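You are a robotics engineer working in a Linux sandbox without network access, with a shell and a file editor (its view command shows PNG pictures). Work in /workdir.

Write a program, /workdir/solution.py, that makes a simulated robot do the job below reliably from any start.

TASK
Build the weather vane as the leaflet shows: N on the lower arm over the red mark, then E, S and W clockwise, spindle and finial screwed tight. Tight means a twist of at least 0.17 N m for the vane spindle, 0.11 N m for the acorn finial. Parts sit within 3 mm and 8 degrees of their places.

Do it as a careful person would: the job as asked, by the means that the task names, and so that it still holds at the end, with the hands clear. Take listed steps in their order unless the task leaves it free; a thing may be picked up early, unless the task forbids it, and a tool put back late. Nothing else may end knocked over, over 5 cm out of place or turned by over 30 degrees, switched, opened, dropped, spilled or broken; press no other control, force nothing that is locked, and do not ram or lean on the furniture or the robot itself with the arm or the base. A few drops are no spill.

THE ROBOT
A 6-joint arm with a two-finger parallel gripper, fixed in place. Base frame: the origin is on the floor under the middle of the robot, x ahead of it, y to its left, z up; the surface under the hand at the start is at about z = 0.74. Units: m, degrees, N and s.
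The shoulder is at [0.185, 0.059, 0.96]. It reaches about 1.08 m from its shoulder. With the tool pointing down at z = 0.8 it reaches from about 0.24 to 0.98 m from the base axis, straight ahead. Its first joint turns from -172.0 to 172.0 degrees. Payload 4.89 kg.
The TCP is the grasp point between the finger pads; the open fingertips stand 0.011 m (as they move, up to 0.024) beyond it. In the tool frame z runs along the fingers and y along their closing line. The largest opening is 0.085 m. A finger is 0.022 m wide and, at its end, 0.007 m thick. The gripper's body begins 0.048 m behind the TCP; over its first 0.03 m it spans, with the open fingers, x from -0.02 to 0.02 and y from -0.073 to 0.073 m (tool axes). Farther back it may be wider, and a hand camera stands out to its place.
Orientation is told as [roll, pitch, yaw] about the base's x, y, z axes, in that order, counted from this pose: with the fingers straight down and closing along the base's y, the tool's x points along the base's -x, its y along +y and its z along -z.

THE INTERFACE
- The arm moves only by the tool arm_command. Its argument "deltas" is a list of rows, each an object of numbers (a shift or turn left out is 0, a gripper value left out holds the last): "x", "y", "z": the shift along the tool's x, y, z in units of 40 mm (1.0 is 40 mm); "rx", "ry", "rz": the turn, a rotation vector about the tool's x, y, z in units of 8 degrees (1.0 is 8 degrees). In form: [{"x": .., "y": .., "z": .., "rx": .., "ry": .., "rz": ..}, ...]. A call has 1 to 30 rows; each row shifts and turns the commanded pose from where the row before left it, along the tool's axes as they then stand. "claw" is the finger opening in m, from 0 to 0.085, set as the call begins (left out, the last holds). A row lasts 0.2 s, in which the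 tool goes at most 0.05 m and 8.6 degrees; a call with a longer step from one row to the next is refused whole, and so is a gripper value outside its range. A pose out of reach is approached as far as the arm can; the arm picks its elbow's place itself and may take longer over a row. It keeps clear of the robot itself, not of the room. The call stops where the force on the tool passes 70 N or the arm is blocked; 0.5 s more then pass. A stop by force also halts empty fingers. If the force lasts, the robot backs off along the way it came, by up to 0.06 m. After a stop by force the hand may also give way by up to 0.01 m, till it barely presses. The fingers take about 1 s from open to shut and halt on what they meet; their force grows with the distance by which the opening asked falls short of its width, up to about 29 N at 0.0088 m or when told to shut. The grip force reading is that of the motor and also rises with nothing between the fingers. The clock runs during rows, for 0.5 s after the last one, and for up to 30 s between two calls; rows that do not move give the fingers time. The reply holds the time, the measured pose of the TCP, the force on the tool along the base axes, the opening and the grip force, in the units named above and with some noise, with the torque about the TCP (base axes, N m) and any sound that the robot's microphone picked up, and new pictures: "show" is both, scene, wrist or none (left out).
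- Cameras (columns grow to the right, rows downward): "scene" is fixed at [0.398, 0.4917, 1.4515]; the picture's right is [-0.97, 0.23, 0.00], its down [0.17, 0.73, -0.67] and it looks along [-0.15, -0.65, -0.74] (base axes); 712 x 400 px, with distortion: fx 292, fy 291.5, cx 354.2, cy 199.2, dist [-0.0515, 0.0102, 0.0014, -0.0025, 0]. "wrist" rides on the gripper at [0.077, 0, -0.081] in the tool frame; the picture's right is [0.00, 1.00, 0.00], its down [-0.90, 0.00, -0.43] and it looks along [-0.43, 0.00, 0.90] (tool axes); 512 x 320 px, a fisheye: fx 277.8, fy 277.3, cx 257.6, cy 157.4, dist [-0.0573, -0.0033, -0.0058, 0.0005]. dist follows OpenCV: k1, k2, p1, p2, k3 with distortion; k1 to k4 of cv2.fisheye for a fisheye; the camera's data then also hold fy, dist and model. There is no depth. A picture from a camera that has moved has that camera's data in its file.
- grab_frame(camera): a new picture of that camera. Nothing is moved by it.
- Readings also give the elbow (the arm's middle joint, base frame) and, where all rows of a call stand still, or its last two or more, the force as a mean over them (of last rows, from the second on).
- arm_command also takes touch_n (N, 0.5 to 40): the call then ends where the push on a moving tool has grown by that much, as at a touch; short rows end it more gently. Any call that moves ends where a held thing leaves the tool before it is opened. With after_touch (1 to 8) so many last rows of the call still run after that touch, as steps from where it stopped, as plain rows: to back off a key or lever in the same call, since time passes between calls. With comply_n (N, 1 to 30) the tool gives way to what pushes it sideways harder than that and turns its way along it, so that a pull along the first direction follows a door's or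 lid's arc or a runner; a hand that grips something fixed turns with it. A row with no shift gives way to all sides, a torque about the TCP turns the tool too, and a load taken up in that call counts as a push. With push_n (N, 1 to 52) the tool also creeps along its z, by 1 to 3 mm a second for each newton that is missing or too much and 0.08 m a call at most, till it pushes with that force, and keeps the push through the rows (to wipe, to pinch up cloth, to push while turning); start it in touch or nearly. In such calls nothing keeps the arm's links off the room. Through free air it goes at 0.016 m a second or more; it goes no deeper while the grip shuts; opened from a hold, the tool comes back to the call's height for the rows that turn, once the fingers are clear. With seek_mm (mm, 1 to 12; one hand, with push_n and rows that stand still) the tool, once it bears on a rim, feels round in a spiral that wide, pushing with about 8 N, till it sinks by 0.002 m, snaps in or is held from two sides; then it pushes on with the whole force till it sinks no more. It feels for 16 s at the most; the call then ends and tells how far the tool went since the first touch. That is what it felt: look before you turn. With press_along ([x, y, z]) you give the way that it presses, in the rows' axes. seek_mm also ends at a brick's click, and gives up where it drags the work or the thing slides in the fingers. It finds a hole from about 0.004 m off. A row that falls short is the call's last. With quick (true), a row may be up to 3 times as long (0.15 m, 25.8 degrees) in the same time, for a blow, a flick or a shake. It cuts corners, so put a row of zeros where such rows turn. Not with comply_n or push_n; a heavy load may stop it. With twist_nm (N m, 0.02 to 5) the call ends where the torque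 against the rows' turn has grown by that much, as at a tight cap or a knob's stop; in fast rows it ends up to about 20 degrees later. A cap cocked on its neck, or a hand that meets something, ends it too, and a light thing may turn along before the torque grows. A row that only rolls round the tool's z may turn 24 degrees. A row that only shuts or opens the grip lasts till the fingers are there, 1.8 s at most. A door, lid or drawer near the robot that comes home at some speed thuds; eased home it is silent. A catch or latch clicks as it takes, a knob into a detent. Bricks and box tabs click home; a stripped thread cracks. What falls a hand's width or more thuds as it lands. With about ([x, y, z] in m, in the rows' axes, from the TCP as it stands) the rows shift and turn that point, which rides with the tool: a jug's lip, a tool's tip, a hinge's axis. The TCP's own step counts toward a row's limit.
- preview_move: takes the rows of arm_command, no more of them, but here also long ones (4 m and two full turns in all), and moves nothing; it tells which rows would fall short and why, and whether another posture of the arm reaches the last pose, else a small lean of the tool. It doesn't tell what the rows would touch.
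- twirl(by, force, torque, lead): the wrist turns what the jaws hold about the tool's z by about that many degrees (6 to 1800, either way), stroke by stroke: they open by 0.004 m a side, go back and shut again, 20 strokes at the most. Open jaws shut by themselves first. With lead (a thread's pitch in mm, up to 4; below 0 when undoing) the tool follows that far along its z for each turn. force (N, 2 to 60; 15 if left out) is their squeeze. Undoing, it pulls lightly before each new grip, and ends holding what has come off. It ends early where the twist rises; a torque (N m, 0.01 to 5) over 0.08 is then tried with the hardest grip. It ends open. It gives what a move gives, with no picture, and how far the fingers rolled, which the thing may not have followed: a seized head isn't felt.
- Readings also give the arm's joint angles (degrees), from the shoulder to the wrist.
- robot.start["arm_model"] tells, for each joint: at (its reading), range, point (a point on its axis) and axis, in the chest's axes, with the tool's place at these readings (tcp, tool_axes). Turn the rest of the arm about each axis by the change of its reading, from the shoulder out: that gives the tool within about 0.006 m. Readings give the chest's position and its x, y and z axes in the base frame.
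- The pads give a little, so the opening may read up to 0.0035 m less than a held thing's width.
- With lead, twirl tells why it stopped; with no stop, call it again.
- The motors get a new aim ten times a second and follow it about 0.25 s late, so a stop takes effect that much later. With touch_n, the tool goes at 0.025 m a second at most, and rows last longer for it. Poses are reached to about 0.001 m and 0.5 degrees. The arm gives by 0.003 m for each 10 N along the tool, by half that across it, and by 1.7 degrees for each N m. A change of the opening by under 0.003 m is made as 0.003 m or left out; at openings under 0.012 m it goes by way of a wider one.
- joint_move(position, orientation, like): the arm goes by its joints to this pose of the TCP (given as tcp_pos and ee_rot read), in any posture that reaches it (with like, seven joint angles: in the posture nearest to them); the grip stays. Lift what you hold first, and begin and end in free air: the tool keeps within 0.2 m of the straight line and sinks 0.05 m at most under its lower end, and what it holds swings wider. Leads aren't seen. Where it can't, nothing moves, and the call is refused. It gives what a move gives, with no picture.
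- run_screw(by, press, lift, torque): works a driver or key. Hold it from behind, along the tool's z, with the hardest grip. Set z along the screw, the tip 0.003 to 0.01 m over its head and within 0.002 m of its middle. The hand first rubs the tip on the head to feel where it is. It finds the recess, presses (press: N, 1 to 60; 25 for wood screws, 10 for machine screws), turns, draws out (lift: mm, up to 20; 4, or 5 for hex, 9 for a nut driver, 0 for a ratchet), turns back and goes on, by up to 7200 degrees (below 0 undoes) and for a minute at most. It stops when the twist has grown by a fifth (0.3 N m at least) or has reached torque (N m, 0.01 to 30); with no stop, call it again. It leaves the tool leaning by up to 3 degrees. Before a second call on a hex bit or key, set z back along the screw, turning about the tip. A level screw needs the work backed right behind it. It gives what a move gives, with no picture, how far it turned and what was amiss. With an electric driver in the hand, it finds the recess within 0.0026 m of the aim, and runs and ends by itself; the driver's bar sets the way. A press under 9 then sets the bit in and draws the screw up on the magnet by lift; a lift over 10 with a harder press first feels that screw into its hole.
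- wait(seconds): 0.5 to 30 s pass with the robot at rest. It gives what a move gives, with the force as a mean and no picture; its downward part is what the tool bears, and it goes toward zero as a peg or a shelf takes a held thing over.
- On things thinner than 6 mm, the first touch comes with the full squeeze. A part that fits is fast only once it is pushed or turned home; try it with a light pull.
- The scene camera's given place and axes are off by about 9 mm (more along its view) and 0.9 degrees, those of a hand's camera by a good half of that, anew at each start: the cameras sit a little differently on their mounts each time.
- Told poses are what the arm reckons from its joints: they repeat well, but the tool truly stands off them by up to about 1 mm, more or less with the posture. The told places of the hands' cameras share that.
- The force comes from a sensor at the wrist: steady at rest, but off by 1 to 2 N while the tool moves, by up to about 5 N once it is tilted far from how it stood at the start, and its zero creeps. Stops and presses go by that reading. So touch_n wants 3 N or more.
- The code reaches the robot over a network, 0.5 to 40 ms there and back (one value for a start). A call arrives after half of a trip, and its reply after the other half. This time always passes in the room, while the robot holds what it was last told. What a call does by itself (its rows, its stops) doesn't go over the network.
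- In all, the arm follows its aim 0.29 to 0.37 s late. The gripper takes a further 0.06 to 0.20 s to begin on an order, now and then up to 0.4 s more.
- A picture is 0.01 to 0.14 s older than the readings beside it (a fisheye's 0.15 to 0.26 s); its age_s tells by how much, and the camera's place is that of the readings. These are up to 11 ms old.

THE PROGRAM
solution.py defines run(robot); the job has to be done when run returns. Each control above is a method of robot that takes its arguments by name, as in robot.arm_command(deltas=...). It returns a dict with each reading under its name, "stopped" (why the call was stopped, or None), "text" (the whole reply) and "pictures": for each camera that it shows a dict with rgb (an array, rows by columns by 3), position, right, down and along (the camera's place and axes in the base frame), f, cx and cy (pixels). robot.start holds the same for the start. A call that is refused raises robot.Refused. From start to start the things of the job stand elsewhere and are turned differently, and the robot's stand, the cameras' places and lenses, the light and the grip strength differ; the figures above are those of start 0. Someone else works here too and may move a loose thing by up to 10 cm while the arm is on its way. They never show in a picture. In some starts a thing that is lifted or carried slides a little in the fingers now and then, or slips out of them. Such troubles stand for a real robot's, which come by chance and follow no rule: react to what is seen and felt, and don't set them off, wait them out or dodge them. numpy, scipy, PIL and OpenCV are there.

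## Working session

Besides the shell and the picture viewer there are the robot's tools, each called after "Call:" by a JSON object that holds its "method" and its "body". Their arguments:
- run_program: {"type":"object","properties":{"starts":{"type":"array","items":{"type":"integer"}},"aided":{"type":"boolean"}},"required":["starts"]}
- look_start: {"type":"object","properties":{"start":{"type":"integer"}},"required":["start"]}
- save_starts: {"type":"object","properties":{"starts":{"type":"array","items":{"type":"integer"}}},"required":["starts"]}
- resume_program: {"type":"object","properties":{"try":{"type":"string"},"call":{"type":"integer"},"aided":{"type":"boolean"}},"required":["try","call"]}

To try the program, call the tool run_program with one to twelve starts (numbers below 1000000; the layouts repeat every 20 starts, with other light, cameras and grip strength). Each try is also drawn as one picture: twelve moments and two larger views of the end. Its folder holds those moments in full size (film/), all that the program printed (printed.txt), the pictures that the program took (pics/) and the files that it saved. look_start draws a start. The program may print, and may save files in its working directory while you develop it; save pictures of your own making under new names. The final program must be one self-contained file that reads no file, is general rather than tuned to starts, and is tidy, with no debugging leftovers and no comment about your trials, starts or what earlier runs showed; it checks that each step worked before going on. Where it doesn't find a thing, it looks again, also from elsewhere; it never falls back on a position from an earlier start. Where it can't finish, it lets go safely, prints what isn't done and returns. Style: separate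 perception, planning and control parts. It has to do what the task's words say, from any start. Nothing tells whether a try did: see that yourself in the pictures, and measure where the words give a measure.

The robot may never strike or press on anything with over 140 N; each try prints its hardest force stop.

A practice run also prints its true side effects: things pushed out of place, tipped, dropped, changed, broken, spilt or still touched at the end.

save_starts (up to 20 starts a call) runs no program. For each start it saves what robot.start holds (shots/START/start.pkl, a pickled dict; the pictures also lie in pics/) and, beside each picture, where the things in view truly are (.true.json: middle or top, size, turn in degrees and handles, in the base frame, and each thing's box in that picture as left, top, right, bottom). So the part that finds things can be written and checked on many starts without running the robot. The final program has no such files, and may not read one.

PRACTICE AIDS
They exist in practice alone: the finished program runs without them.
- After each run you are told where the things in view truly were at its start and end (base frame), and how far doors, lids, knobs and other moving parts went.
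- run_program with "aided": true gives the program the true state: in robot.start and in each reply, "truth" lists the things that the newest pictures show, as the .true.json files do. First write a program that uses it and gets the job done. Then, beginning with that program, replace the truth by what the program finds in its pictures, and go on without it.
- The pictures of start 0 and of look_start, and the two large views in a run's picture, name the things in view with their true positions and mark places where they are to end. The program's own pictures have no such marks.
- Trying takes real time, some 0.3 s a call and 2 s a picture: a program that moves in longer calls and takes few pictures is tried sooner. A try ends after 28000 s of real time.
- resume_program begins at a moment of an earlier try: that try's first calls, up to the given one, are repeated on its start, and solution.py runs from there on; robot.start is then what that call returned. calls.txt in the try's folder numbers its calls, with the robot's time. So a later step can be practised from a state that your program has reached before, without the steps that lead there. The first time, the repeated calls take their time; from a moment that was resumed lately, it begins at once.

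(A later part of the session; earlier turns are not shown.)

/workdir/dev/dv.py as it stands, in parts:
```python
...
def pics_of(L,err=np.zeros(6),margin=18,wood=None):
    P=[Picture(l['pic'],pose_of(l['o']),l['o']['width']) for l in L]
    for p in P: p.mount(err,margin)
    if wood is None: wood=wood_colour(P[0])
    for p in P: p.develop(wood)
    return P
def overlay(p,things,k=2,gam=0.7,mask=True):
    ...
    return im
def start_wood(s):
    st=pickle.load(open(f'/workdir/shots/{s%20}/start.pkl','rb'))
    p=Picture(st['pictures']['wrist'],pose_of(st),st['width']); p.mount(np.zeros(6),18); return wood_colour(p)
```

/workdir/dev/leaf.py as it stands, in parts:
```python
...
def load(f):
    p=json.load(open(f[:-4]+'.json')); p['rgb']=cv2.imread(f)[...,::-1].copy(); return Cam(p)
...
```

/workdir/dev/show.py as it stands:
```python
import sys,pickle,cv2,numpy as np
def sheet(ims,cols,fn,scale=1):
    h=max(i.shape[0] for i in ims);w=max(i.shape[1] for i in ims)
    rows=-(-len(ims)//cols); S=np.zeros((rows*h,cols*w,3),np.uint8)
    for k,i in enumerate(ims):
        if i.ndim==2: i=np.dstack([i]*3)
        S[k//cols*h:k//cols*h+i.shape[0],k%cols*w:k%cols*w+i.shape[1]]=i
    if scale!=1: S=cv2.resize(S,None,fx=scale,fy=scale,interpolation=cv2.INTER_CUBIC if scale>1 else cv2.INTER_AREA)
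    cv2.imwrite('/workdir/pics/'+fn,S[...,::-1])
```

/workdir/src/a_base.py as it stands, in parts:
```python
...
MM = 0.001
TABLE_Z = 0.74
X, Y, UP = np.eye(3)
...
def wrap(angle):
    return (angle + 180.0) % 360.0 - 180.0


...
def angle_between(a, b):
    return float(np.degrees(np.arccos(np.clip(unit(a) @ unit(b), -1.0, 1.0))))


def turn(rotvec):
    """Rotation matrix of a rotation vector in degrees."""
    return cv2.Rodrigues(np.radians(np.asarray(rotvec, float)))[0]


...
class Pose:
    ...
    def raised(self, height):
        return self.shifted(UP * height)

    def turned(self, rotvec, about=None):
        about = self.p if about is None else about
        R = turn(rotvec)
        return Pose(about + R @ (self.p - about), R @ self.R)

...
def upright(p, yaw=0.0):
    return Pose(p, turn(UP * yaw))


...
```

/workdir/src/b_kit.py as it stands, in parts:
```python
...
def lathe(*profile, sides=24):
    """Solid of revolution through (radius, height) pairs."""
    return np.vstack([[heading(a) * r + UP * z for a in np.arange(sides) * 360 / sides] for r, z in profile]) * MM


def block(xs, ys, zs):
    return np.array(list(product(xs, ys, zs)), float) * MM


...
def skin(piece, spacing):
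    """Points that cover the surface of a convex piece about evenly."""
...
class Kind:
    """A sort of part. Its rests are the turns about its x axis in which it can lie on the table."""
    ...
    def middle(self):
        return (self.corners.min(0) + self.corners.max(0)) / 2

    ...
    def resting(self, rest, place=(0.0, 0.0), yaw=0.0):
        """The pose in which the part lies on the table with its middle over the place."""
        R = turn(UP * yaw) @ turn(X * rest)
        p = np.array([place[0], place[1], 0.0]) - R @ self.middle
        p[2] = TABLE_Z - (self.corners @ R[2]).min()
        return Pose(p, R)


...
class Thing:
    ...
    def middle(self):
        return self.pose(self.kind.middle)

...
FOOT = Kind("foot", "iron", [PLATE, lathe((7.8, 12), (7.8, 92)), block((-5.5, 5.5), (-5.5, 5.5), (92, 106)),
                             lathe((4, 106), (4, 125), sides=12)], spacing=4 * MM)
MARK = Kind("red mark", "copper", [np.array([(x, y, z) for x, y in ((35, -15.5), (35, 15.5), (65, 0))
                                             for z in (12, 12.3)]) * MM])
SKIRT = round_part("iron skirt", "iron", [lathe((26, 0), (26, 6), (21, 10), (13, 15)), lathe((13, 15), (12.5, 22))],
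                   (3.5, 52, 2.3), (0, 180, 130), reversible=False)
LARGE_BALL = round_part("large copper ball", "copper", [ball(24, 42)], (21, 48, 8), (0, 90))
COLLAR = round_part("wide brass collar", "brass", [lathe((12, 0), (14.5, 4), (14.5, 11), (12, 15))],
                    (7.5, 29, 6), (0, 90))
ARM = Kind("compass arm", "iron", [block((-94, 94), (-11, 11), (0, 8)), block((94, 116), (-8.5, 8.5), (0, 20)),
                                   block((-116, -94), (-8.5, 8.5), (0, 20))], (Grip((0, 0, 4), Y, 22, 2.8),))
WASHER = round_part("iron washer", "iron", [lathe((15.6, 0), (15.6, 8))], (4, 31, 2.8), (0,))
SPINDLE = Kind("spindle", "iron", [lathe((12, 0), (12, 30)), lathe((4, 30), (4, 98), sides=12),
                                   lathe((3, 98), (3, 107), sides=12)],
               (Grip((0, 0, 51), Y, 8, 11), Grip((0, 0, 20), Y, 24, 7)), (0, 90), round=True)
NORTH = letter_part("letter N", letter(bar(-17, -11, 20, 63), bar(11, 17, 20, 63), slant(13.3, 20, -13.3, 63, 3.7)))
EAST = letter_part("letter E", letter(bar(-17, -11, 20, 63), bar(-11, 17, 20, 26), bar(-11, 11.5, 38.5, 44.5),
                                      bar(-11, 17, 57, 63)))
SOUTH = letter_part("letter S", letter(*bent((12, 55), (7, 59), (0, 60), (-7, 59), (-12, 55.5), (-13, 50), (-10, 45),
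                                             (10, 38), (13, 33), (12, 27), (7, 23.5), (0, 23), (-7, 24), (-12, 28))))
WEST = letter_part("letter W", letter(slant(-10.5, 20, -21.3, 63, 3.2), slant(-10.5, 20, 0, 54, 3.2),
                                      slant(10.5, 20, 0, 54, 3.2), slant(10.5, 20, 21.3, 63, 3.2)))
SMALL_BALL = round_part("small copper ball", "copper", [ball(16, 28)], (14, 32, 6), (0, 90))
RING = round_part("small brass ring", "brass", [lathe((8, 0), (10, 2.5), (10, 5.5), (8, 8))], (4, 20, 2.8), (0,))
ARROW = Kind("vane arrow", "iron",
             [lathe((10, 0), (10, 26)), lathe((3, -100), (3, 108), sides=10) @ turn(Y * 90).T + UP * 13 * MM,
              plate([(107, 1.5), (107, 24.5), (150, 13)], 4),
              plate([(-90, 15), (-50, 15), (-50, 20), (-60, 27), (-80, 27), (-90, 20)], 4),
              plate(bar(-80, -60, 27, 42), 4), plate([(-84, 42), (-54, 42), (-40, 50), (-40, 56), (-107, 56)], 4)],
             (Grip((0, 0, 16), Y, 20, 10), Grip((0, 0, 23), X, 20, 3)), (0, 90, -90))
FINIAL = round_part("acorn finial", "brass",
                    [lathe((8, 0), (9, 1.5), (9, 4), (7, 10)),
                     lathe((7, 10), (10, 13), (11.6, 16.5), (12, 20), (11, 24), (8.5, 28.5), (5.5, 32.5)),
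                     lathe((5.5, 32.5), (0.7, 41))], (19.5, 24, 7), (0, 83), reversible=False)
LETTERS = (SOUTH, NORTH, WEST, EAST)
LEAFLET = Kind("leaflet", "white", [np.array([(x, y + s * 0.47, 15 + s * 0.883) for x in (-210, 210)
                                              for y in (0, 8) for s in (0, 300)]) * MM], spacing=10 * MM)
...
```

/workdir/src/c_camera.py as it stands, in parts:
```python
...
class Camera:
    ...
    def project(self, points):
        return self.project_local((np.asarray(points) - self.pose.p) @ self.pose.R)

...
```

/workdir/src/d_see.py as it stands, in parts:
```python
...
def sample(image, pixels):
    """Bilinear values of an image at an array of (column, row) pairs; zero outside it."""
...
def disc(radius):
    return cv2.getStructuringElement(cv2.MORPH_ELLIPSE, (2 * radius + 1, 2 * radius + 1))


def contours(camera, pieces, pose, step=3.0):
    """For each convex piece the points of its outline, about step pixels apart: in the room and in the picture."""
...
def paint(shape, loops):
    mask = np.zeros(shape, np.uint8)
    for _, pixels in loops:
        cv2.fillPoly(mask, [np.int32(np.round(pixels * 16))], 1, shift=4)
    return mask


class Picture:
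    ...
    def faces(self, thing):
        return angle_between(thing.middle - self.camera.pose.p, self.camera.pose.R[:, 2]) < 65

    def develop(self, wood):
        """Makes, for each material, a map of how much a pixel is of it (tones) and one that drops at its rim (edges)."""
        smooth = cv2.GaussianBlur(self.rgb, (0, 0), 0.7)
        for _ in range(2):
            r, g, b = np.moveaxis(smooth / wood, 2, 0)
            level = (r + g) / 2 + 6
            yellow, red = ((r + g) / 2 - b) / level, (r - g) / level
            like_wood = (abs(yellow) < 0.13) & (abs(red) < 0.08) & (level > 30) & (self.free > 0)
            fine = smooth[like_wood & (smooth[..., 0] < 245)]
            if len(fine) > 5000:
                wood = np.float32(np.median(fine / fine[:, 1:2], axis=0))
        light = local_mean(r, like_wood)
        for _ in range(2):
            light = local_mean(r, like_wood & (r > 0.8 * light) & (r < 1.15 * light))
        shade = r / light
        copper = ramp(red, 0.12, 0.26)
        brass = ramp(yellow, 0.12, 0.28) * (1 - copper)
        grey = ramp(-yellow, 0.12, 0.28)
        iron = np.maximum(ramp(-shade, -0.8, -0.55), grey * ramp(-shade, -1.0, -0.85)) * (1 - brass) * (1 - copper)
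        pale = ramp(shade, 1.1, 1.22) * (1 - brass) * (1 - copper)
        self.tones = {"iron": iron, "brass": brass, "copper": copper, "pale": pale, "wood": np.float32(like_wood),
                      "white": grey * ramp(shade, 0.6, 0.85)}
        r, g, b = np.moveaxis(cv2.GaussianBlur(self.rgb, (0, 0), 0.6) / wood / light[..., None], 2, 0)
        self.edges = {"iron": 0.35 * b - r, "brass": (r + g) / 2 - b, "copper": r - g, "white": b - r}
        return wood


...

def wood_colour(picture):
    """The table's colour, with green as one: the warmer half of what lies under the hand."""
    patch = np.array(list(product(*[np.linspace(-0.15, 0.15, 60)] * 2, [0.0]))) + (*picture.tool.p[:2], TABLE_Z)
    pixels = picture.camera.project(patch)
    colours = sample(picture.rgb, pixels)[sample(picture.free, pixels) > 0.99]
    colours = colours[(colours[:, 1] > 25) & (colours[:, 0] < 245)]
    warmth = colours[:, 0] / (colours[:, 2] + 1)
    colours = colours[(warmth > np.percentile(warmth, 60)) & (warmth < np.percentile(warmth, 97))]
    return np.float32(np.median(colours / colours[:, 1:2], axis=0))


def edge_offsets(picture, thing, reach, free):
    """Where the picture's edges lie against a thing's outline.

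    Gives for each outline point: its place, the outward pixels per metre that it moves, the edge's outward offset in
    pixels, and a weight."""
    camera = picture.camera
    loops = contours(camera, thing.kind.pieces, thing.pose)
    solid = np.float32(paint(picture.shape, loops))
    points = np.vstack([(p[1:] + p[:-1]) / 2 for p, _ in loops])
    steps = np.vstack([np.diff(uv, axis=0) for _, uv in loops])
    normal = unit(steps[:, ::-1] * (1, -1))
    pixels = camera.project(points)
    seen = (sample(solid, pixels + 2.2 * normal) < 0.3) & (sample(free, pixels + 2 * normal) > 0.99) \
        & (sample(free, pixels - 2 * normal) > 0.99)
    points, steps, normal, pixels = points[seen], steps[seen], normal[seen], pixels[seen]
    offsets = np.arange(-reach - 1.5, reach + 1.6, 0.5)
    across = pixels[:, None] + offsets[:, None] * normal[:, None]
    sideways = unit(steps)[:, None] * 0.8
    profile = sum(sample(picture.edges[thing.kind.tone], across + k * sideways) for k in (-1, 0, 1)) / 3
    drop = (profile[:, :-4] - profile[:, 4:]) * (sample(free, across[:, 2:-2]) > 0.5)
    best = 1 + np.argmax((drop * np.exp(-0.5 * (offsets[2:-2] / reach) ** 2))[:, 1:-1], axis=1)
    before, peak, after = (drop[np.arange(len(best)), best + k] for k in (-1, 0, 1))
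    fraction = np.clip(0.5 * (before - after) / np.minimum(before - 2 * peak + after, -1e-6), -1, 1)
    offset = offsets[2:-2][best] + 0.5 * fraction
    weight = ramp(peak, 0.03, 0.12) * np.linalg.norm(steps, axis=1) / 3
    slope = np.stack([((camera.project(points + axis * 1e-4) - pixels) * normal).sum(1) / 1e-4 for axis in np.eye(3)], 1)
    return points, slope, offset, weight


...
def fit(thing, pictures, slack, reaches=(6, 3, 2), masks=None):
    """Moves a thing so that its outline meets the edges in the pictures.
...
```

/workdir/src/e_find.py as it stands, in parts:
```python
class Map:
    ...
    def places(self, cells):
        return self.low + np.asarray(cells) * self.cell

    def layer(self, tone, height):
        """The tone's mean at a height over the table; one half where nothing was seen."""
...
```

View /workdir/pics/a.png

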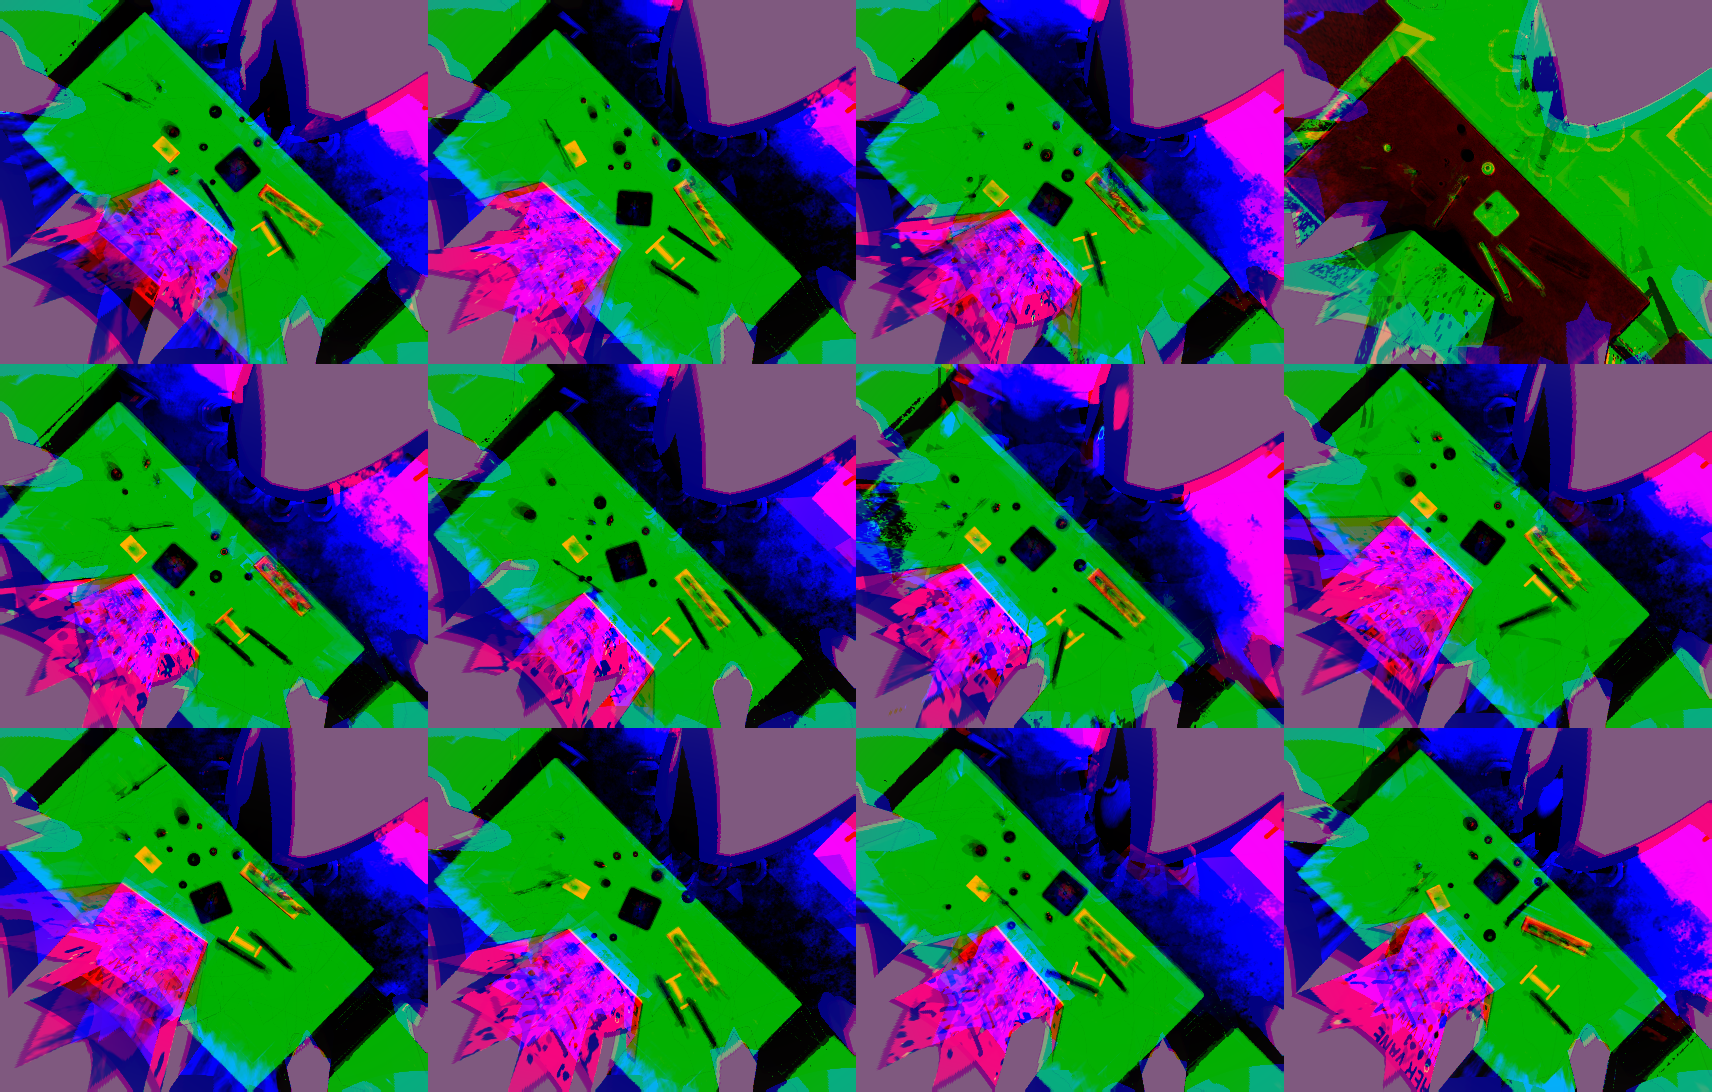

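```bash
cd /workdir; python - <<'E'
s=open('src/d_see.py').read()
a=s.index('def wood_colour'); b=s.index('def edge_offsets')
s=s[:a]+'''def wood_colour(pictures):
    """The table's colour, with green as one: the warm share of what the pictures show, short of brass and copper."""
    colours = np.vstack([cv2.blur(p.rgb, (5, 5))[::4, ::4][p.free[::4, ::4] > 0] for p in pictures])
    colours = colours[(colours[:, 1] > 25) & (colours[:, 0] < 245)]
    warmth = colours[:, 0] / (colours[:, 2] + 1)
    colours = colours[(warmth > np.percentile(warmth, 78)) & (warmth < np.percentile(warmth, 94))]
    return np.float32(np.median(colours / colours[:, 1:2], axis=0))


'''+s[b:]
open('src/d_see.py','w').write(s)
s=open('dev/dv.py').read()
s=s.replace("wood_colour(P[0])","wood_colour(P[5:10] if len(P)>10 else P)"); s=s[:s.index('def start_wood')]
s+='''
def grid(im,m,step=0.01):
    im=np.ascontiguousarray(np.uint8(np.clip(im,0,255)))
    k=int(round(step/m.cell))
    im[::k,::k]=(0,255,255); im[1::k*5,::k*5]=(255,0,0);im[::k*5,1::k*5]=(255,0,0)
    return im
'''
open('dev/dv.py','w').write(s)
E
cd dev; cat > t.py <<'E'
from dv import *
cal=pickle.load(open('cal.pkl','rb')); ims=[]
for s in (1,8,14,0):
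    d=pickle.load(open(f'../runs/014_start{s}/log.pkl','rb'))
    P=pics_of(d['log'],cal[s][0],10); t=time.time()
    m=Map(P,[p.free for p in P],[(-0.2,-1.2),(1.25,0.5)],0.002)
    f=cal[s][1]
    pa=(m.layer('pale',0.012)>0.45)&(np.linalg.norm(m.places(np.moveaxis(np.indices(m.shape),0,2))-f[:2],axis=2)<0.5)
    n,lab,st,ce=cv2.connectedComponentsWithStats(cv2.morphologyEx(np.uint8(pa),cv2.MORPH_CLOSE,disc(2)))
    for k in range(1,n):
        if 300<st[k,4]<5000:
            r=cv2.minAreaRect(np.float32(np.argwhere(lab==k))); c=m.places(r[0]); print(s,c,np.array(r[1])*2,r[2])
            yaw=r[2] if r[1][0]>r[1][1] else r[2]+90
            row=[]
            for h in (0,0.012,0.024):
                g=np.moveaxis(np.indices((200,420)),0,2)[...,::-1]*0.0008-(0.168,0.08)
                pts=upright((*c,TABLE_Z+h),yaw)(np.dstack([g,0*g[...,0]]))
                acc=0;W=1e-9
                for p in P:
                    uv=p.camera.project(pts); w=sample(p.free,uv)*(0.4/np.linalg.norm(pts-p.camera.pose.p,axis=2))**4; acc=acc+sample(p.rgb,uv)*w[...,None]; W=W+w
                im=np.uint8(acc/W[...,None]); im[100::25,10::25]=(0,0,255); im[100::-25,10::25]=(0,0,255); ims.append(im)
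sheet(ims[:24],3,'a.png')
E
python t.py
```

```text
1 [ 0.28 -0.05] [110.44  43.09] 48.8140754699707
1 [ 0.41 -0.61] [99.14 52.11] 30.141386032104492
1 [ 0.65 -0.11] [290.11  65.45] 33.6900634765625
1 [ 0.82 -0.25] [132.29  99.17] 43.636077880859375
8 [ 0.28 -0.07] [165.46  72.12] 45.0
8 [ 0.54 -0.61] [99.9  59.67] 39.40066146850586
8 [ 0.6  -0.86] [ 53.53 107.28] 10.007979393005371
8 [ 0.74 -0.1 ] [280.91  62.48] 39.80556869506836
8 [ 0.88 -0.23] [108.89  98.99] 45.0
14 [0.21 0.04] [132.28 194.35] 83.03173828125
14 [ 0.44 -0.71] [100.41  59.4 ] 45.0
14 [ 0.64 -0.21] [280.97  62.65] 46.86767578125
14 [ 0.79 -0.3 ] [111.85  51.19] 45.80692672729492
0 [ 0.06 -0.22] [ 70.58 179.61] 70.64100646972656
0 [ 0.4  -0.54] [98.99 59.4 ] 45.0
0 [ 0.64 -0.04] [278.05  61.8 ] 54.93410110473633
0 [ 0.75 -0.14] [132.27  66.57] 32.61924362182617
```

View /workdir/pics/a.png

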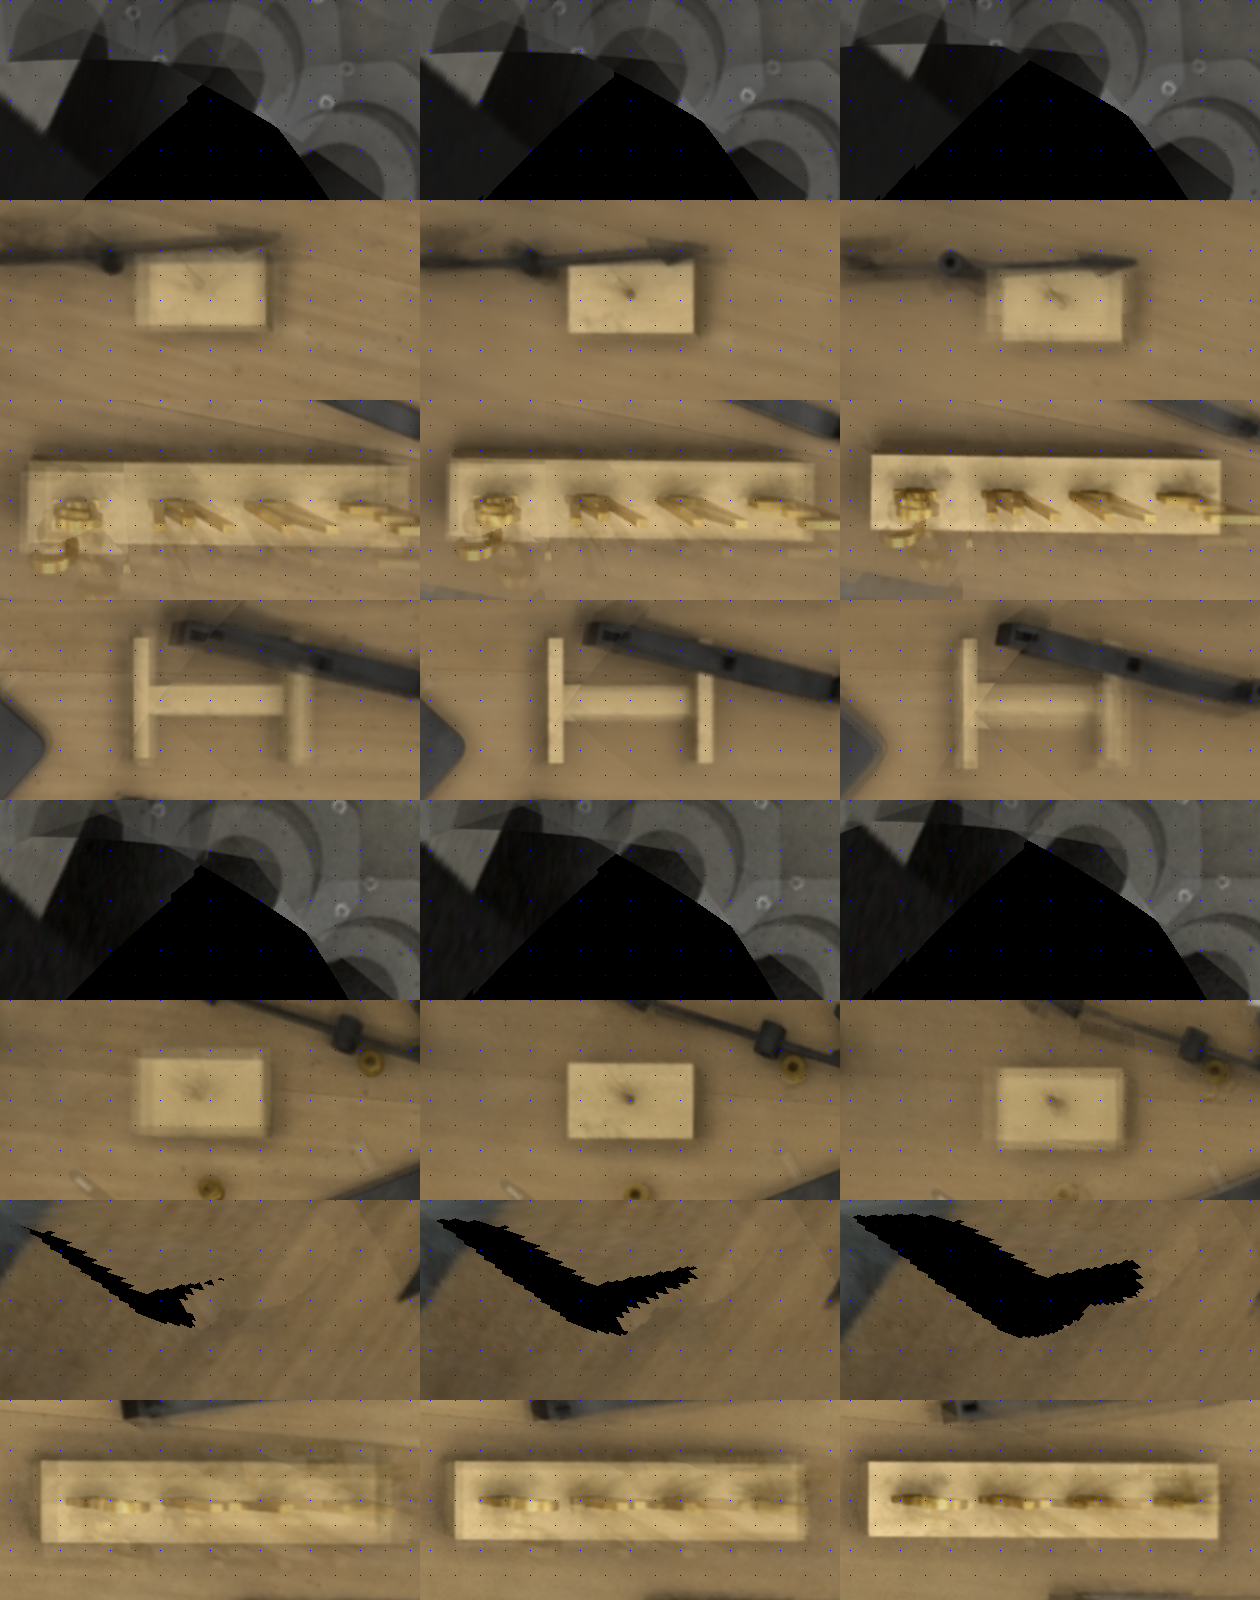

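```bash
cd /workdir; python - <<'E'
s=open('src/b_kit.py').read()
a=s.index('LEAFLET = Kind'); 
s=s[:a]+'''FIXTURES = (Kind("letter rack", "pale", [block((-140, 140), (-30, 30), (0, 24))], spacing=4 * MM),
            Kind("peg block", "pale", [block((-50, 50), (-30, 30), (0, 12)), lathe((4, 12), (4, 32), sides=8)]),
            Kind("cradle", "pale", [block((54, 66), (-50, 50), (0, 12)), block((-66, -54), (-50, 50), (0, 12)),
                                    block((-54, 54), (-12, 12), (0, 4))]))
'''+s[a:]
open('src/b_kit.py','w').write(s)
s=open('src/d_see.py').read()
s=s.replace('''"copper": r - g, "white": b - r}''','''"copper": r - g, "white": b - r, "pale": g}''')
open('src/d_see.py','w').write(s)
E
cat > src/e_find.py <<'E'


class Map:
    """A patch of the table seen from above: the pictures' tones, laid on level planes and averaged."""

    def __init__(self, pictures, masks, corners, cell):
        self.pictures, self.masks, self.cell = pictures, masks, cell
        self.low = np.min(corners, axis=0)[:2]
        self.shape = tuple(np.int32(np.ptp(corners, axis=0)[:2] / cell / 4 + 1) * 4)
        self.layers = {}

    def places(self, cells):
        return self.low + np.asarray(cells) * self.cell

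    def layer(self, tone, height):
        """The tone's mean at a height over the table; one half where nothing was seen."""
        if (tone, height) not in self.layers:
            coarse = self.places(np.moveaxis(np.indices(np.array(self.shape) // 4), 0, 2) * 4 + 1.5)
            points = np.dstack([coarse, np.full(coarse.shape[:2], TABLE_Z + height)])
            total, weights = np.full(self.shape, 0.005, np.float32), np.full(self.shape, 0.01, np.float32)
            for picture, mask in zip(self.pictures, self.masks):
                nearness = (0.4 / np.linalg.norm(points - picture.camera.pose.p, axis=2)) ** 4
                pixels = cv2.resize(np.float32(picture.camera.project(points)), self.shape[::-1])
                weight = cv2.remap(mask, pixels, None, cv2.INTER_LINEAR) * cv2.resize(nearness, self.shape[::-1])
                total += weight * cv2.remap(picture.tones[tone], pixels, None, cv2.INTER_LINEAR)
                weights += weight
            self.layers[tone, height] = total / weights
        return self.layers[tone, height]

    def matches(self, kind, rest, table, count):
        """The resting poses on the table whose probes meet the tones best."""
        anchor, offsets, heights, weights = probes(kind, rest, self.cell)
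        levels, level_of = np.unique(heights, return_inverse=True)
        border = int(np.linalg.norm(offsets, axis=1).max()) + 2
        layers = np.stack([self.layer(kind.tone, height) for height in levels])
        stride = 2 if kind.radius > 0.03 else 1
        seeds = np.argwhere(cv2.dilate(np.uint8(layers.max(0) > 0.55), disc(3))[::stride, ::stride]) * stride
        seeds = seeds[inside(table, self.places(seeds), 0.0)]
        if not len(seeds):
            return []
        layers = np.pad(layers, ((0, 0), (border, border), (border, border)), constant_values=0.5)
        step = np.clip(np.degrees(2 * self.cell / kind.radius), 2.5, 15)
        yaws = [0.0] if kind.round and rest % 180 == 0 else np.arange(0, 360, step)
        starts, scores = np.ravel_multi_index((0 * seeds[:, 0], *(seeds + border).T), layers.shape), []
        for yaw in yaws:
            cells = np.int32(np.round(offsets @ turn(UP * yaw)[:2, :2].T))
            steps = (level_of * layers.shape[1] + cells[:, 0]) * layers.shape[2] + cells[:, 1]
            scores.append(layers.ravel()[starts[:, None] + steps] @ weights)
        best, score, found = np.argmax(scores, axis=0), np.max(scores, axis=0), []
        while len(found) < count and score.max() > 0.12:
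            i = np.argmax(score)
            place = self.places(seeds[i]) - turn(UP * yaws[best[i]])[:2, :2] @ anchor
            found.append((score[i], kind.resting(rest, place, yaws[best[i]])))
            score[np.linalg.norm(seeds - seeds[i], axis=1) * self.cell < 0.025] = 0
        return found


@lru_cache(maxsize=None)
def probes(kind, rest, cell):
    """Test points in and around a resting part: their anchor, offsets from it in cells, heights and weights."""
    pose, half = kind.resting(rest).raised(-TABLE_Z), int(kind.radius / cell) + 6
    clouds, sections = [pose(skin(piece, kind.spacing)) for piece in kind.pieces], []
    for height in np.array([4, 12, 22, 35, 50, 70, 95, 150, 210]) * MM:
        section = np.zeros((2 * half, 2 * half), np.uint8)
        for cloud in clouds:
            slab = cloud[abs(cloud[:, 2] - height) < max(kind.spacing, 3.5 * MM), 1::-1]
            if len(slab):
                cv2.fillPoly(section, [cv2.convexHull(np.int32((slab / cell + half) * 16))], 1, shift=4)
        around = cv2.dilate(section, disc(4)) - cv2.dilate(section, disc(2))
        sections.append([np.insert(np.argwhere(mask) - float(half), 2, height, axis=1) for mask in (section, around)])
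    solid, around = (np.vstack(part) for part in zip(*sections))
    solid, around = (part[np.linspace(0, len(part) - 1, 90, dtype=int)] for part in (solid, around))
    anchor = solid[np.argmin(np.hypot(solid[:, 0], solid[:, 1])), :2]
    both = np.vstack([solid, around])
    return anchor * cell, both[:, :2] - anchor, both[:, 2], np.repeat(np.float32([1, -1]) / 90, 90)


def inside(polygon, points, margin):
    """Which points lie at least a margin inside a convex polygon."""
    sides = ConvexHull(polygon).equations
    return (np.asarray(points)[..., :2] @ sides[:, :2].T + sides[:, 2]).max(axis=-1) < -margin


def find_table(pictures, start):
    """The outline of the wooden top that lies nearest to the hand's start."""
    top = Map(pictures, [p.free for p in pictures], [start[:2] - 1.1, start[:2] + 1.1], 4 * MM)
    wood = cv2.morphologyEx(np.uint8(top.layer("wood", 0.0) > 0.65), cv2.MORPH_OPEN, disc(6))
    _, labels, stats, _ = cv2.connectedComponentsWithStats(wood)
    cells = np.argwhere((labels > 0) & (stats[labels, cv2.CC_STAT_AREA] * top.cell ** 2 > 0.08))
    if not len(cells):
        return None
    nearest = cells[np.argmin(np.linalg.norm(top.places(cells) - start[:2], axis=1))]
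    return top.places(cv2.convexHull(np.int32(np.argwhere(labels == labels[tuple(nearest)])))[:, 0])


class Sighting:
    """What a set of pictures shows, as its things are accounted for one by one."""

    def __init__(self, pictures, table, known):
        self.pictures, self.table = pictures, table
        self.tops = [np.zeros(p.shape, np.float32) for p in pictures]
        self.claims = [{"iron": 1 - paint(p.shape, [(None, p.camera.project(rim(table)))])} for p in pictures]
        for thing in known:
            self.account_for(thing)

    def account_for(self, thing):
        for picture, top, claims in zip(self.pictures, self.tops, self.claims):
            if not picture.faces(thing):
                continue
            for loop in contours(picture.camera, thing.kind.pieces, thing.pose, 12):
                covered = cv2.dilate(paint(picture.shape, [loop]), disc(8 if thing.kind is LEAFLET else 2))
                np.maximum(top, covered * np.float32(loop[0][:, 2].max()), out=top)
                claims[thing.kind.tone] = claims.get(thing.kind.tone, 0) | covered

    def mask(self, index, tone, height):
        """The pixels of a picture in which something new of that tone and at that height would show."""
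        return self.pictures[index].free * (self.tops[index] < height) * (self.claims[index].get(tone, 0) == 0)

    def best_views(self, thing, count=6):
        """The pictures that show most of a thing, with their masks."""
        points, ranked = thing.cloud[::len(thing.kind.cloud) // 40 + 1], []
        for i, p in enumerate(self.pictures):
            share = sample(p.free, p.camera.project(points)).mean() if p.faces(thing) else 0.0
            if share > 0.3:
                ranked.append((share / np.linalg.norm(thing.middle - p.camera.pose.p), i))
        chosen = [i for _, i in sorted(ranked, reverse=True)[:count]]
        return [self.pictures[i] for i in chosen], [self.mask(i, thing.kind.tone, thing.middle[2]) for i in chosen]

    def judge(self, thing):
        """How well a thing's outline is filled with its tone (-1 to 1), and how much area it thus accounts for."""
        filled, open_area, whole, size = 0.0, 0.0, 1e-6, 0.0
        for picture, mask in zip(*self.best_views(thing)):
            solid = paint(picture.shape, contours(picture.camera, thing.kind.pieces, thing.pose, 6)) > 0
            votes = float(mask[solid] @ (2 * picture.tones[thing.kind.tone][solid] - 1))
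            filled, open_area, whole = filled + votes, open_area + mask[solid].sum(), whole + picture.free[solid].sum()
            size += votes * (np.linalg.norm(thing.middle - picture.camera.pose.p) / picture.camera.focal[0]) ** 2
        return filled / max(open_area, 0.35 * whole), size

    def refine(self, thing, reaches=(5, 3, 2)):
        """Fits a loose thing to the edges; unless they show it raised or tipped, it is taken to rest on the table."""
        pictures, masks = self.best_views(thing)
        kind = thing.kind
        if kind.grips:
            tipping = 6.0 if kind.radius > 0.1 else 0.0
            thing, _ = fit(thing, pictures, (0.01, 0.01, 0.008, tipping, tipping, 10.0), reaches, masks)
            reaches = reaches[-1:]
        rest = min(kind.rests, key=lambda r: angle_between(turn(X * r)[2], thing.pose.R[2]))
        level = Thing(kind, kind.resting(rest, thing.middle, thing.pose.yaw))
        if np.median(abs(thing.cloud - level.cloud)[:, 2]) > 3 * MM and thing.middle[2] > level.middle[2]:
            return thing
        return fit(level, pictures, (0.01, 0.01, 0, 0, 0, 10.0), reaches, masks)[0]

    def search(self, kinds, corners):
        """Finds things of these kinds within a patch of the table, those first that account for most."""
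        wanted, found, cell = list(kinds), [], 6 * MM if LEAFLET in kinds else 2 * MM
        while wanted:
            guesses, maps = [], {}
            for kind in dict.fromkeys(wanted):
                if kind.tone not in maps:
                    masks = [self.mask(i, kind.tone, TABLE_Z + 0.03) for i in range(len(self.pictures))]
                    maps[kind.tone] = Map(self.pictures, masks, corners, cell)
                matches = [m for rest in kind.rests for m in maps[kind.tone].matches(kind, rest, self.table, 7)]
                best = max((score for score, _ in matches), default=0.0)
                poses = [pose for score, pose in matches if score > 0.55 * best]
                if kind in LETTERS:
                    poses += [pose.turned(UP * 180, pose(kind.middle)) for pose in poses if pose.lean < 45]
                guesses += [self.refine(Thing(kind, pose)) for pose in poses]
            taken = self.choose(guesses, wanted)
            if not taken:
                break
            found += taken
        return found

    def choose(self, guesses, wanted):
        """Takes the best guesses in turn, and strikes their kinds off the wanted list."""
        ranked, taken = [(np.inf, guess) for guess in guesses], []
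        while ranked:
            _, guess = ranked.pop()
            if guess.kind not in wanted:
                continue
            fill, size = self.judge(guess)
            if fill < 0.15:
                continue
            if ranked and size < ranked[-1][0]:
                ranked = sorted(ranked + [(size, guess)], key=lambda entry: entry[0])
                continue
            taken.append(self.refine(guess, (3, 2)))
            taken[-1].fill=fill
            wanted.remove(guess.kind)
            self.account_for(taken[-1])
        return taken


def rim(polygon):
    """Points along the table's outline."""
    loop = np.vstack([np.linspace(a, b, 8) for a, b in zip(polygon, np.roll(polygon, -1, axis=0))])
    return np.insert(loop, 2, TABLE_Z, axis=1)
E
cd dev; cat >> dv.py <<'E'
NAMES={'vane foot':FOOT,'iron skirt':SKIRT,'large copper ball':LARGE_BALL,'wide brass collar':COLLAR,'compass arm':ARM,'iron washer':WASHER,'small copper ball':SMALL_BALL,'small brass ring':RING,'vane arrow':ARROW,'east letter':EAST,'north letter':NORTH,'west letter':WEST,'south letter':SOUTH,'vane spindle':SPINDLE,'acorn finial':FINIAL}
PARTS=[SKIRT,LARGE_BALL,COLLAR,ARM,ARM,WASHER,SPINDLE,*LETTERS,SMALL_BALL,RING,ARROW,RING,FINIAL]
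def compare(found,truth):
    out=[]
    for t in found:
        c=[u for u in truth if NAMES.get(u['name']) is t.kind]
        if not c: out.append(f"{t.kind.name[-6:]}:?f{getattr(t,'fill',0):.2f}"); continue
        u=min(c,key=lambda u:np.linalg.norm(u['centre']-t.middle)); e=(t.middle-u['centre'])*1000
        y=wrap(t.pose.yaw-u['yaw']); y=0 if t.kind.round and t.pose.lean<20 else (wrap(2*y)/2 if t.kind in(ARM,WEST) else y)
        bad=np.abs(e).max()>3 or abs(y)>4 or abs(t.pose.lean-u['tilt'])>4
        out.append((f"**{t.kind.name}:{e.round(0)} y{y:.0f} l{t.pose.lean:.0f}/{u['tilt']}" if bad else f"{t.kind.name[-6:]}:{np.abs(e).max():.1f}")+f" f{getattr(t,'fill',0):.2f}")
    return ' | '.join(out)
E
cat > det1.py <<'E'
from dv import *
cal=pickle.load(open('cal.pkl','rb'))
for s in map(int,sys.argv[1:]):
    d=pickle.load(open(f'../runs/014_start{s}/log.pkl','rb'))
    P=pics_of(d['log'],cal[s][0],10); t=time.time()
    foot=upright(cal[s][1],cal[s][2]); table=find_table(P,foot.p)
    S=Sighting(P,table,[Thing(FOOT,foot),Thing(MARK,foot)])
    L=S.search([LEAFLET],table); t1=time.time()
    F=S.search(FIXTURES,table); t2=time.time()
    W=S.search(PARTS,table); t3=time.time()
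    print(s,'t',round(t1-t,1),round(t2-t1,1),round(t3-t2,1),len(L),len(F),len(W),compare(L+F+W,d['things']))
    pickle.dump([(x.kind.name,x.pose.p,x.pose.R) for x in L+F+W],open(f'det{s}.pkl','wb'))
    sheet([overlay(p,L+F+W,k=2,mask=False) for p in [P[i] for i in (2,7,8,10)]],2,f'det{s}.png')
E
python det1.py 8
```

```text
8 t 1.5 4.9 19.7 1 3 16 eaflet:?f0.82 | cradle:?f0.20 | r rack:?f0.24 |  block:?f0.16 | ss arm:0.6 f0.84 | ss arm:0.5 f0.80 |  arrow:1.5 f0.87 |  skirt:1.0 f0.93 | r ball:1.8 f0.73 | washer:0.4 f0.91 | r ball:1.4 f0.55 | pindle:0.5 f0.48 | finial:?f0.65 | collar:1.1 f0.40 | s ring:1.3 f0.84 | s ring:1.2 f0.77 | tter N:1.0 f0.30 | tter S:0.5 f0.28 | tter W:0.9 f0.20 | tter E:0.8 f0.34
```

```bash
cd /workdir/dev; export OMP_NUM_THREADS=1 OPENBLAS_NUM_THREADS=1; (python det1.py 0 1 2 5 7 9 > o1.txt &  python det1.py 10 11 13 14 16 > o2.txt; wait); cat o1.txt o2.txt
```

```text
0 t 0.7 4.3 18.5 1 1 15 eaflet:?f0.82 |  block:?f0.20 | ss arm:1.2 f0.85 | ss arm:1.3 f0.84 |  skirt:1.4 f0.93 | r ball:1.4 f0.68 |  arrow:2.3 f0.73 | r ball:0.9 f0.60 | finial:0.8 f0.53 | collar:1.1 f0.47 | **iron washer:[-41. 121.   5.] y0 l0/0 f0.36 | s ring:0.9 f0.76 | tter W:0.9 f0.15 | tter E:0.8 f0.16 | **letter S:[ 82. 113.   2.] y1 l0/0 f0.16 | s ring:0.7 f0.30 | **spindle:[420. -57. -42.] y-157 l90/0 f0.54
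1 t 0.6 2.3 18.4 1 3 16 eaflet:?f0.78 | cradle:?f0.26 | r rack:?f0.19 |  block:?f0.16 | ss arm:0.9 f0.85 | ss arm:0.9 f0.84 |  arrow:1.5 f0.69 |  skirt:1.0 f0.91 | r ball:1.2 f0.76 | washer:1.6 f0.87 | r ball:1.0 f0.63 | finial:0.6 f0.56 | collar:1.5 f0.41 | tter N:1.5 f0.34 | pindle:1.4 f0.29 | tter S:0.8 f0.33 | tter W:1.1 f0.31 | tter E:1.5 f0.25 | s ring:1.4 f0.57 | s ring:1.5 f0.45
2 t 1.1 3.7 19.4 1 1 13 eaflet:?f0.76 | r rack:?f0.16 | ss arm:1.3 f0.86 | ss arm:1.3 f0.74 |  arrow:1.0 f0.71 |  skirt:0.4 f0.93 | r ball:0.5 f0.65 | washer:0.3 f0.85 | r ball:0.7 f0.56 | finial:?f0.43 | **letter S:[155. 144.   1.] y-1 l0/0 f0.29 | pindle:1.2 f0.24 | tter N:1.5 f0.25 | s ring:1.2 f0.59 | **wide brass collar:[224. 159.  28.] y3 l90/0 f0.17
5 t 0.9 4.5 24.1 1 2 16 eaflet:?f0.68 |  block:?f0.53 | r rack:?f0.53 | ss arm:0.8 f0.87 | ss arm:0.9 f0.87 |  arrow:0.9 f0.75 |  skirt:1.1 f0.93 | r ball:1.2 f0.73 | r ball:0.8 f0.62 | washer:0.7 f0.83 | collar:0.5 f0.60 | finial:?f0.47 | tter S:0.9 f0.36 | s ring:0.8 f0.79 | tter W:0.8 f0.26 | tter N:0.7 f0.28 | s ring:0.7 f0.47 | tter E:0.8 f0.20 | **spindle:[623. 848. -42.] y-20 l90/0 f0.77
7 t 1.0 3.9 26.6 1 3 12 eaflet:?f0.77 |  block:?f0.30 | cradle:?f0.23 | r rack:?f0.32 | ss arm:1.8 f0.86 | ss arm:1.7 f0.83 |  skirt:1.0 f0.92 |  arrow:0.4 f0.71 | r ball:2.1 f0.60 | washer:0.9 f0.80 | r ball:0.5 f0.60 | pindle:1.7 f0.27 | s ring:1.9 f0.53 | s ring:0.5 f0.34 | **letter S:[154. 144.   2.] y0 l0/0 f0.27 | finial:?f0.24
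9 t 0.5 1.7 23.1 1 3 12 eaflet:?f0.64 | r rack:?f0.74 |  block:?f0.32 | cradle:?f0.60 | ss arm:0.8 f0.73 | **compass arm:[ 4. -1. -2.] y-0 l0/1 f0.74 |  skirt:0.4 f0.88 |  arrow:1.8 f0.63 | r ball:0.4 f0.59 | washer:1.6 f0.87 | r ball:1.3 f0.62 | collar:2.3 f0.45 | finial:2.1 f0.35 | s ring:1.0 f0.36 | **spindle:[316.  17. -39.] y148 l90/0 f0.22 | s ring:3.0 f0.39
10 t 1.0 3.6 17.8 1 3 15 eaflet:?f0.81 |  block:?f0.45 | r rack:?f0.16 | cradle:?f0.17 | ss arm:1.9 f0.87 | ss arm:1.3 f0.84 |  skirt:0.7 f0.90 |  arrow:1.0 f0.63 | r ball:1.3 f0.71 | washer:0.7 f0.91 | r ball:0.3 f0.67 | pindle:0.7 f0.42 | s ring:0.9 f0.70 | tter S:1.1 f0.28 | collar:0.5 f0.24 | finial:0.3 f0.24 | s ring:0.7 f0.47 | tter N:1.4 f0.20 | tter W:0.5 f0.20
11 t 0.9 3.2 18.1 1 2 16 eaflet:?f0.78 |  block:?f0.36 | r rack:?f0.22 | ss arm:1.3 f0.89 | ss arm:1.1 f0.87 |  skirt:1.5 f0.93 |  arrow:1.3 f0.65 | r ball:1.6 f0.76 | washer:1.1 f0.93 | r ball:0.6 f0.74 | finial:?f0.65 | collar:1.6 f0.43 | tter S:0.7 f0.39 | tter N:1.4 f0.33 | s ring:1.9 f0.67 | tter E:0.9 f0.36 | pindle:2.0 f0.17 | tter W:0.5 f0.20 | s ring:1.3 f0.35
13 t 1.2 3.8 16.5 1 3 16 eaflet:?f0.35 | r rack:?f0.41 | cradle:?f0.42 |  block:?f0.26 | ss arm:0.8 f0.86 | ss arm:1.0 f0.86 |  arrow:1.0 f0.68 |  skirt:0.7 f0.94 | r ball:0.4 f0.76 | washer:0.9 f0.94 | r ball:0.9 f0.72 | finial:?f0.62 | pindle:0.6 f0.36 | s ring:1.3 f0.79 | tter N:0.3 f0.29 | collar:0.8 f0.39 | tter S:0.7 f0.41 | tter E:0.4 f0.21 | tter W:1.1 f0.15 | s ring:0.8 f0.36
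14 t 0.9 4.1 18.9 1 1 16 eaflet:?f0.80 |  block:?f0.21 | ss arm:1.0 f0.78 | **compass arm:[ 2.  0. -2.] y0 l5/0 f0.82 |  skirt:0.2 f0.90 |  arrow:0.9 f0.76 | r ball:0.5 f0.67 | washer:0.7 f0.88 | r ball:0.2 f0.60 | finial:?f0.65 | collar:0.8 f0.52 | pindle:0.6 f0.38 | tter S:0.9 f0.36 | tter E:1.4 f0.27 | tter W:0.8 f0.23 | tter N:0.9 f0.21 | s ring:0.6 f0.27 | s ring:0.6 f0.33
16 t 1.7 4.8 26.1 1 2 14 eaflet:?f0.82 | cradle:?f0.22 |  block:?f0.22 | ss arm:0.5 f0.81 | ss arm:2.4 f0.84 |  skirt:1.4 f0.93 |  arrow:1.5 f0.70 | r ball:0.8 f0.62 | washer:0.7 f0.83 | r ball:1.0 f0.52 | finial:?f0.45 | s ring:1.2 f0.64 | tter W:0.9 f0.16 | s ring:1.0 f0.49 | **wide brass collar:[397. 295.  26.] y33 l90/0 f0.25 | **letter S:[ 86. 195.   3.] y-3 l0/0 f0.25 | **spindle:[535. 266. -42.] y-41 l90/0 f0.41
```

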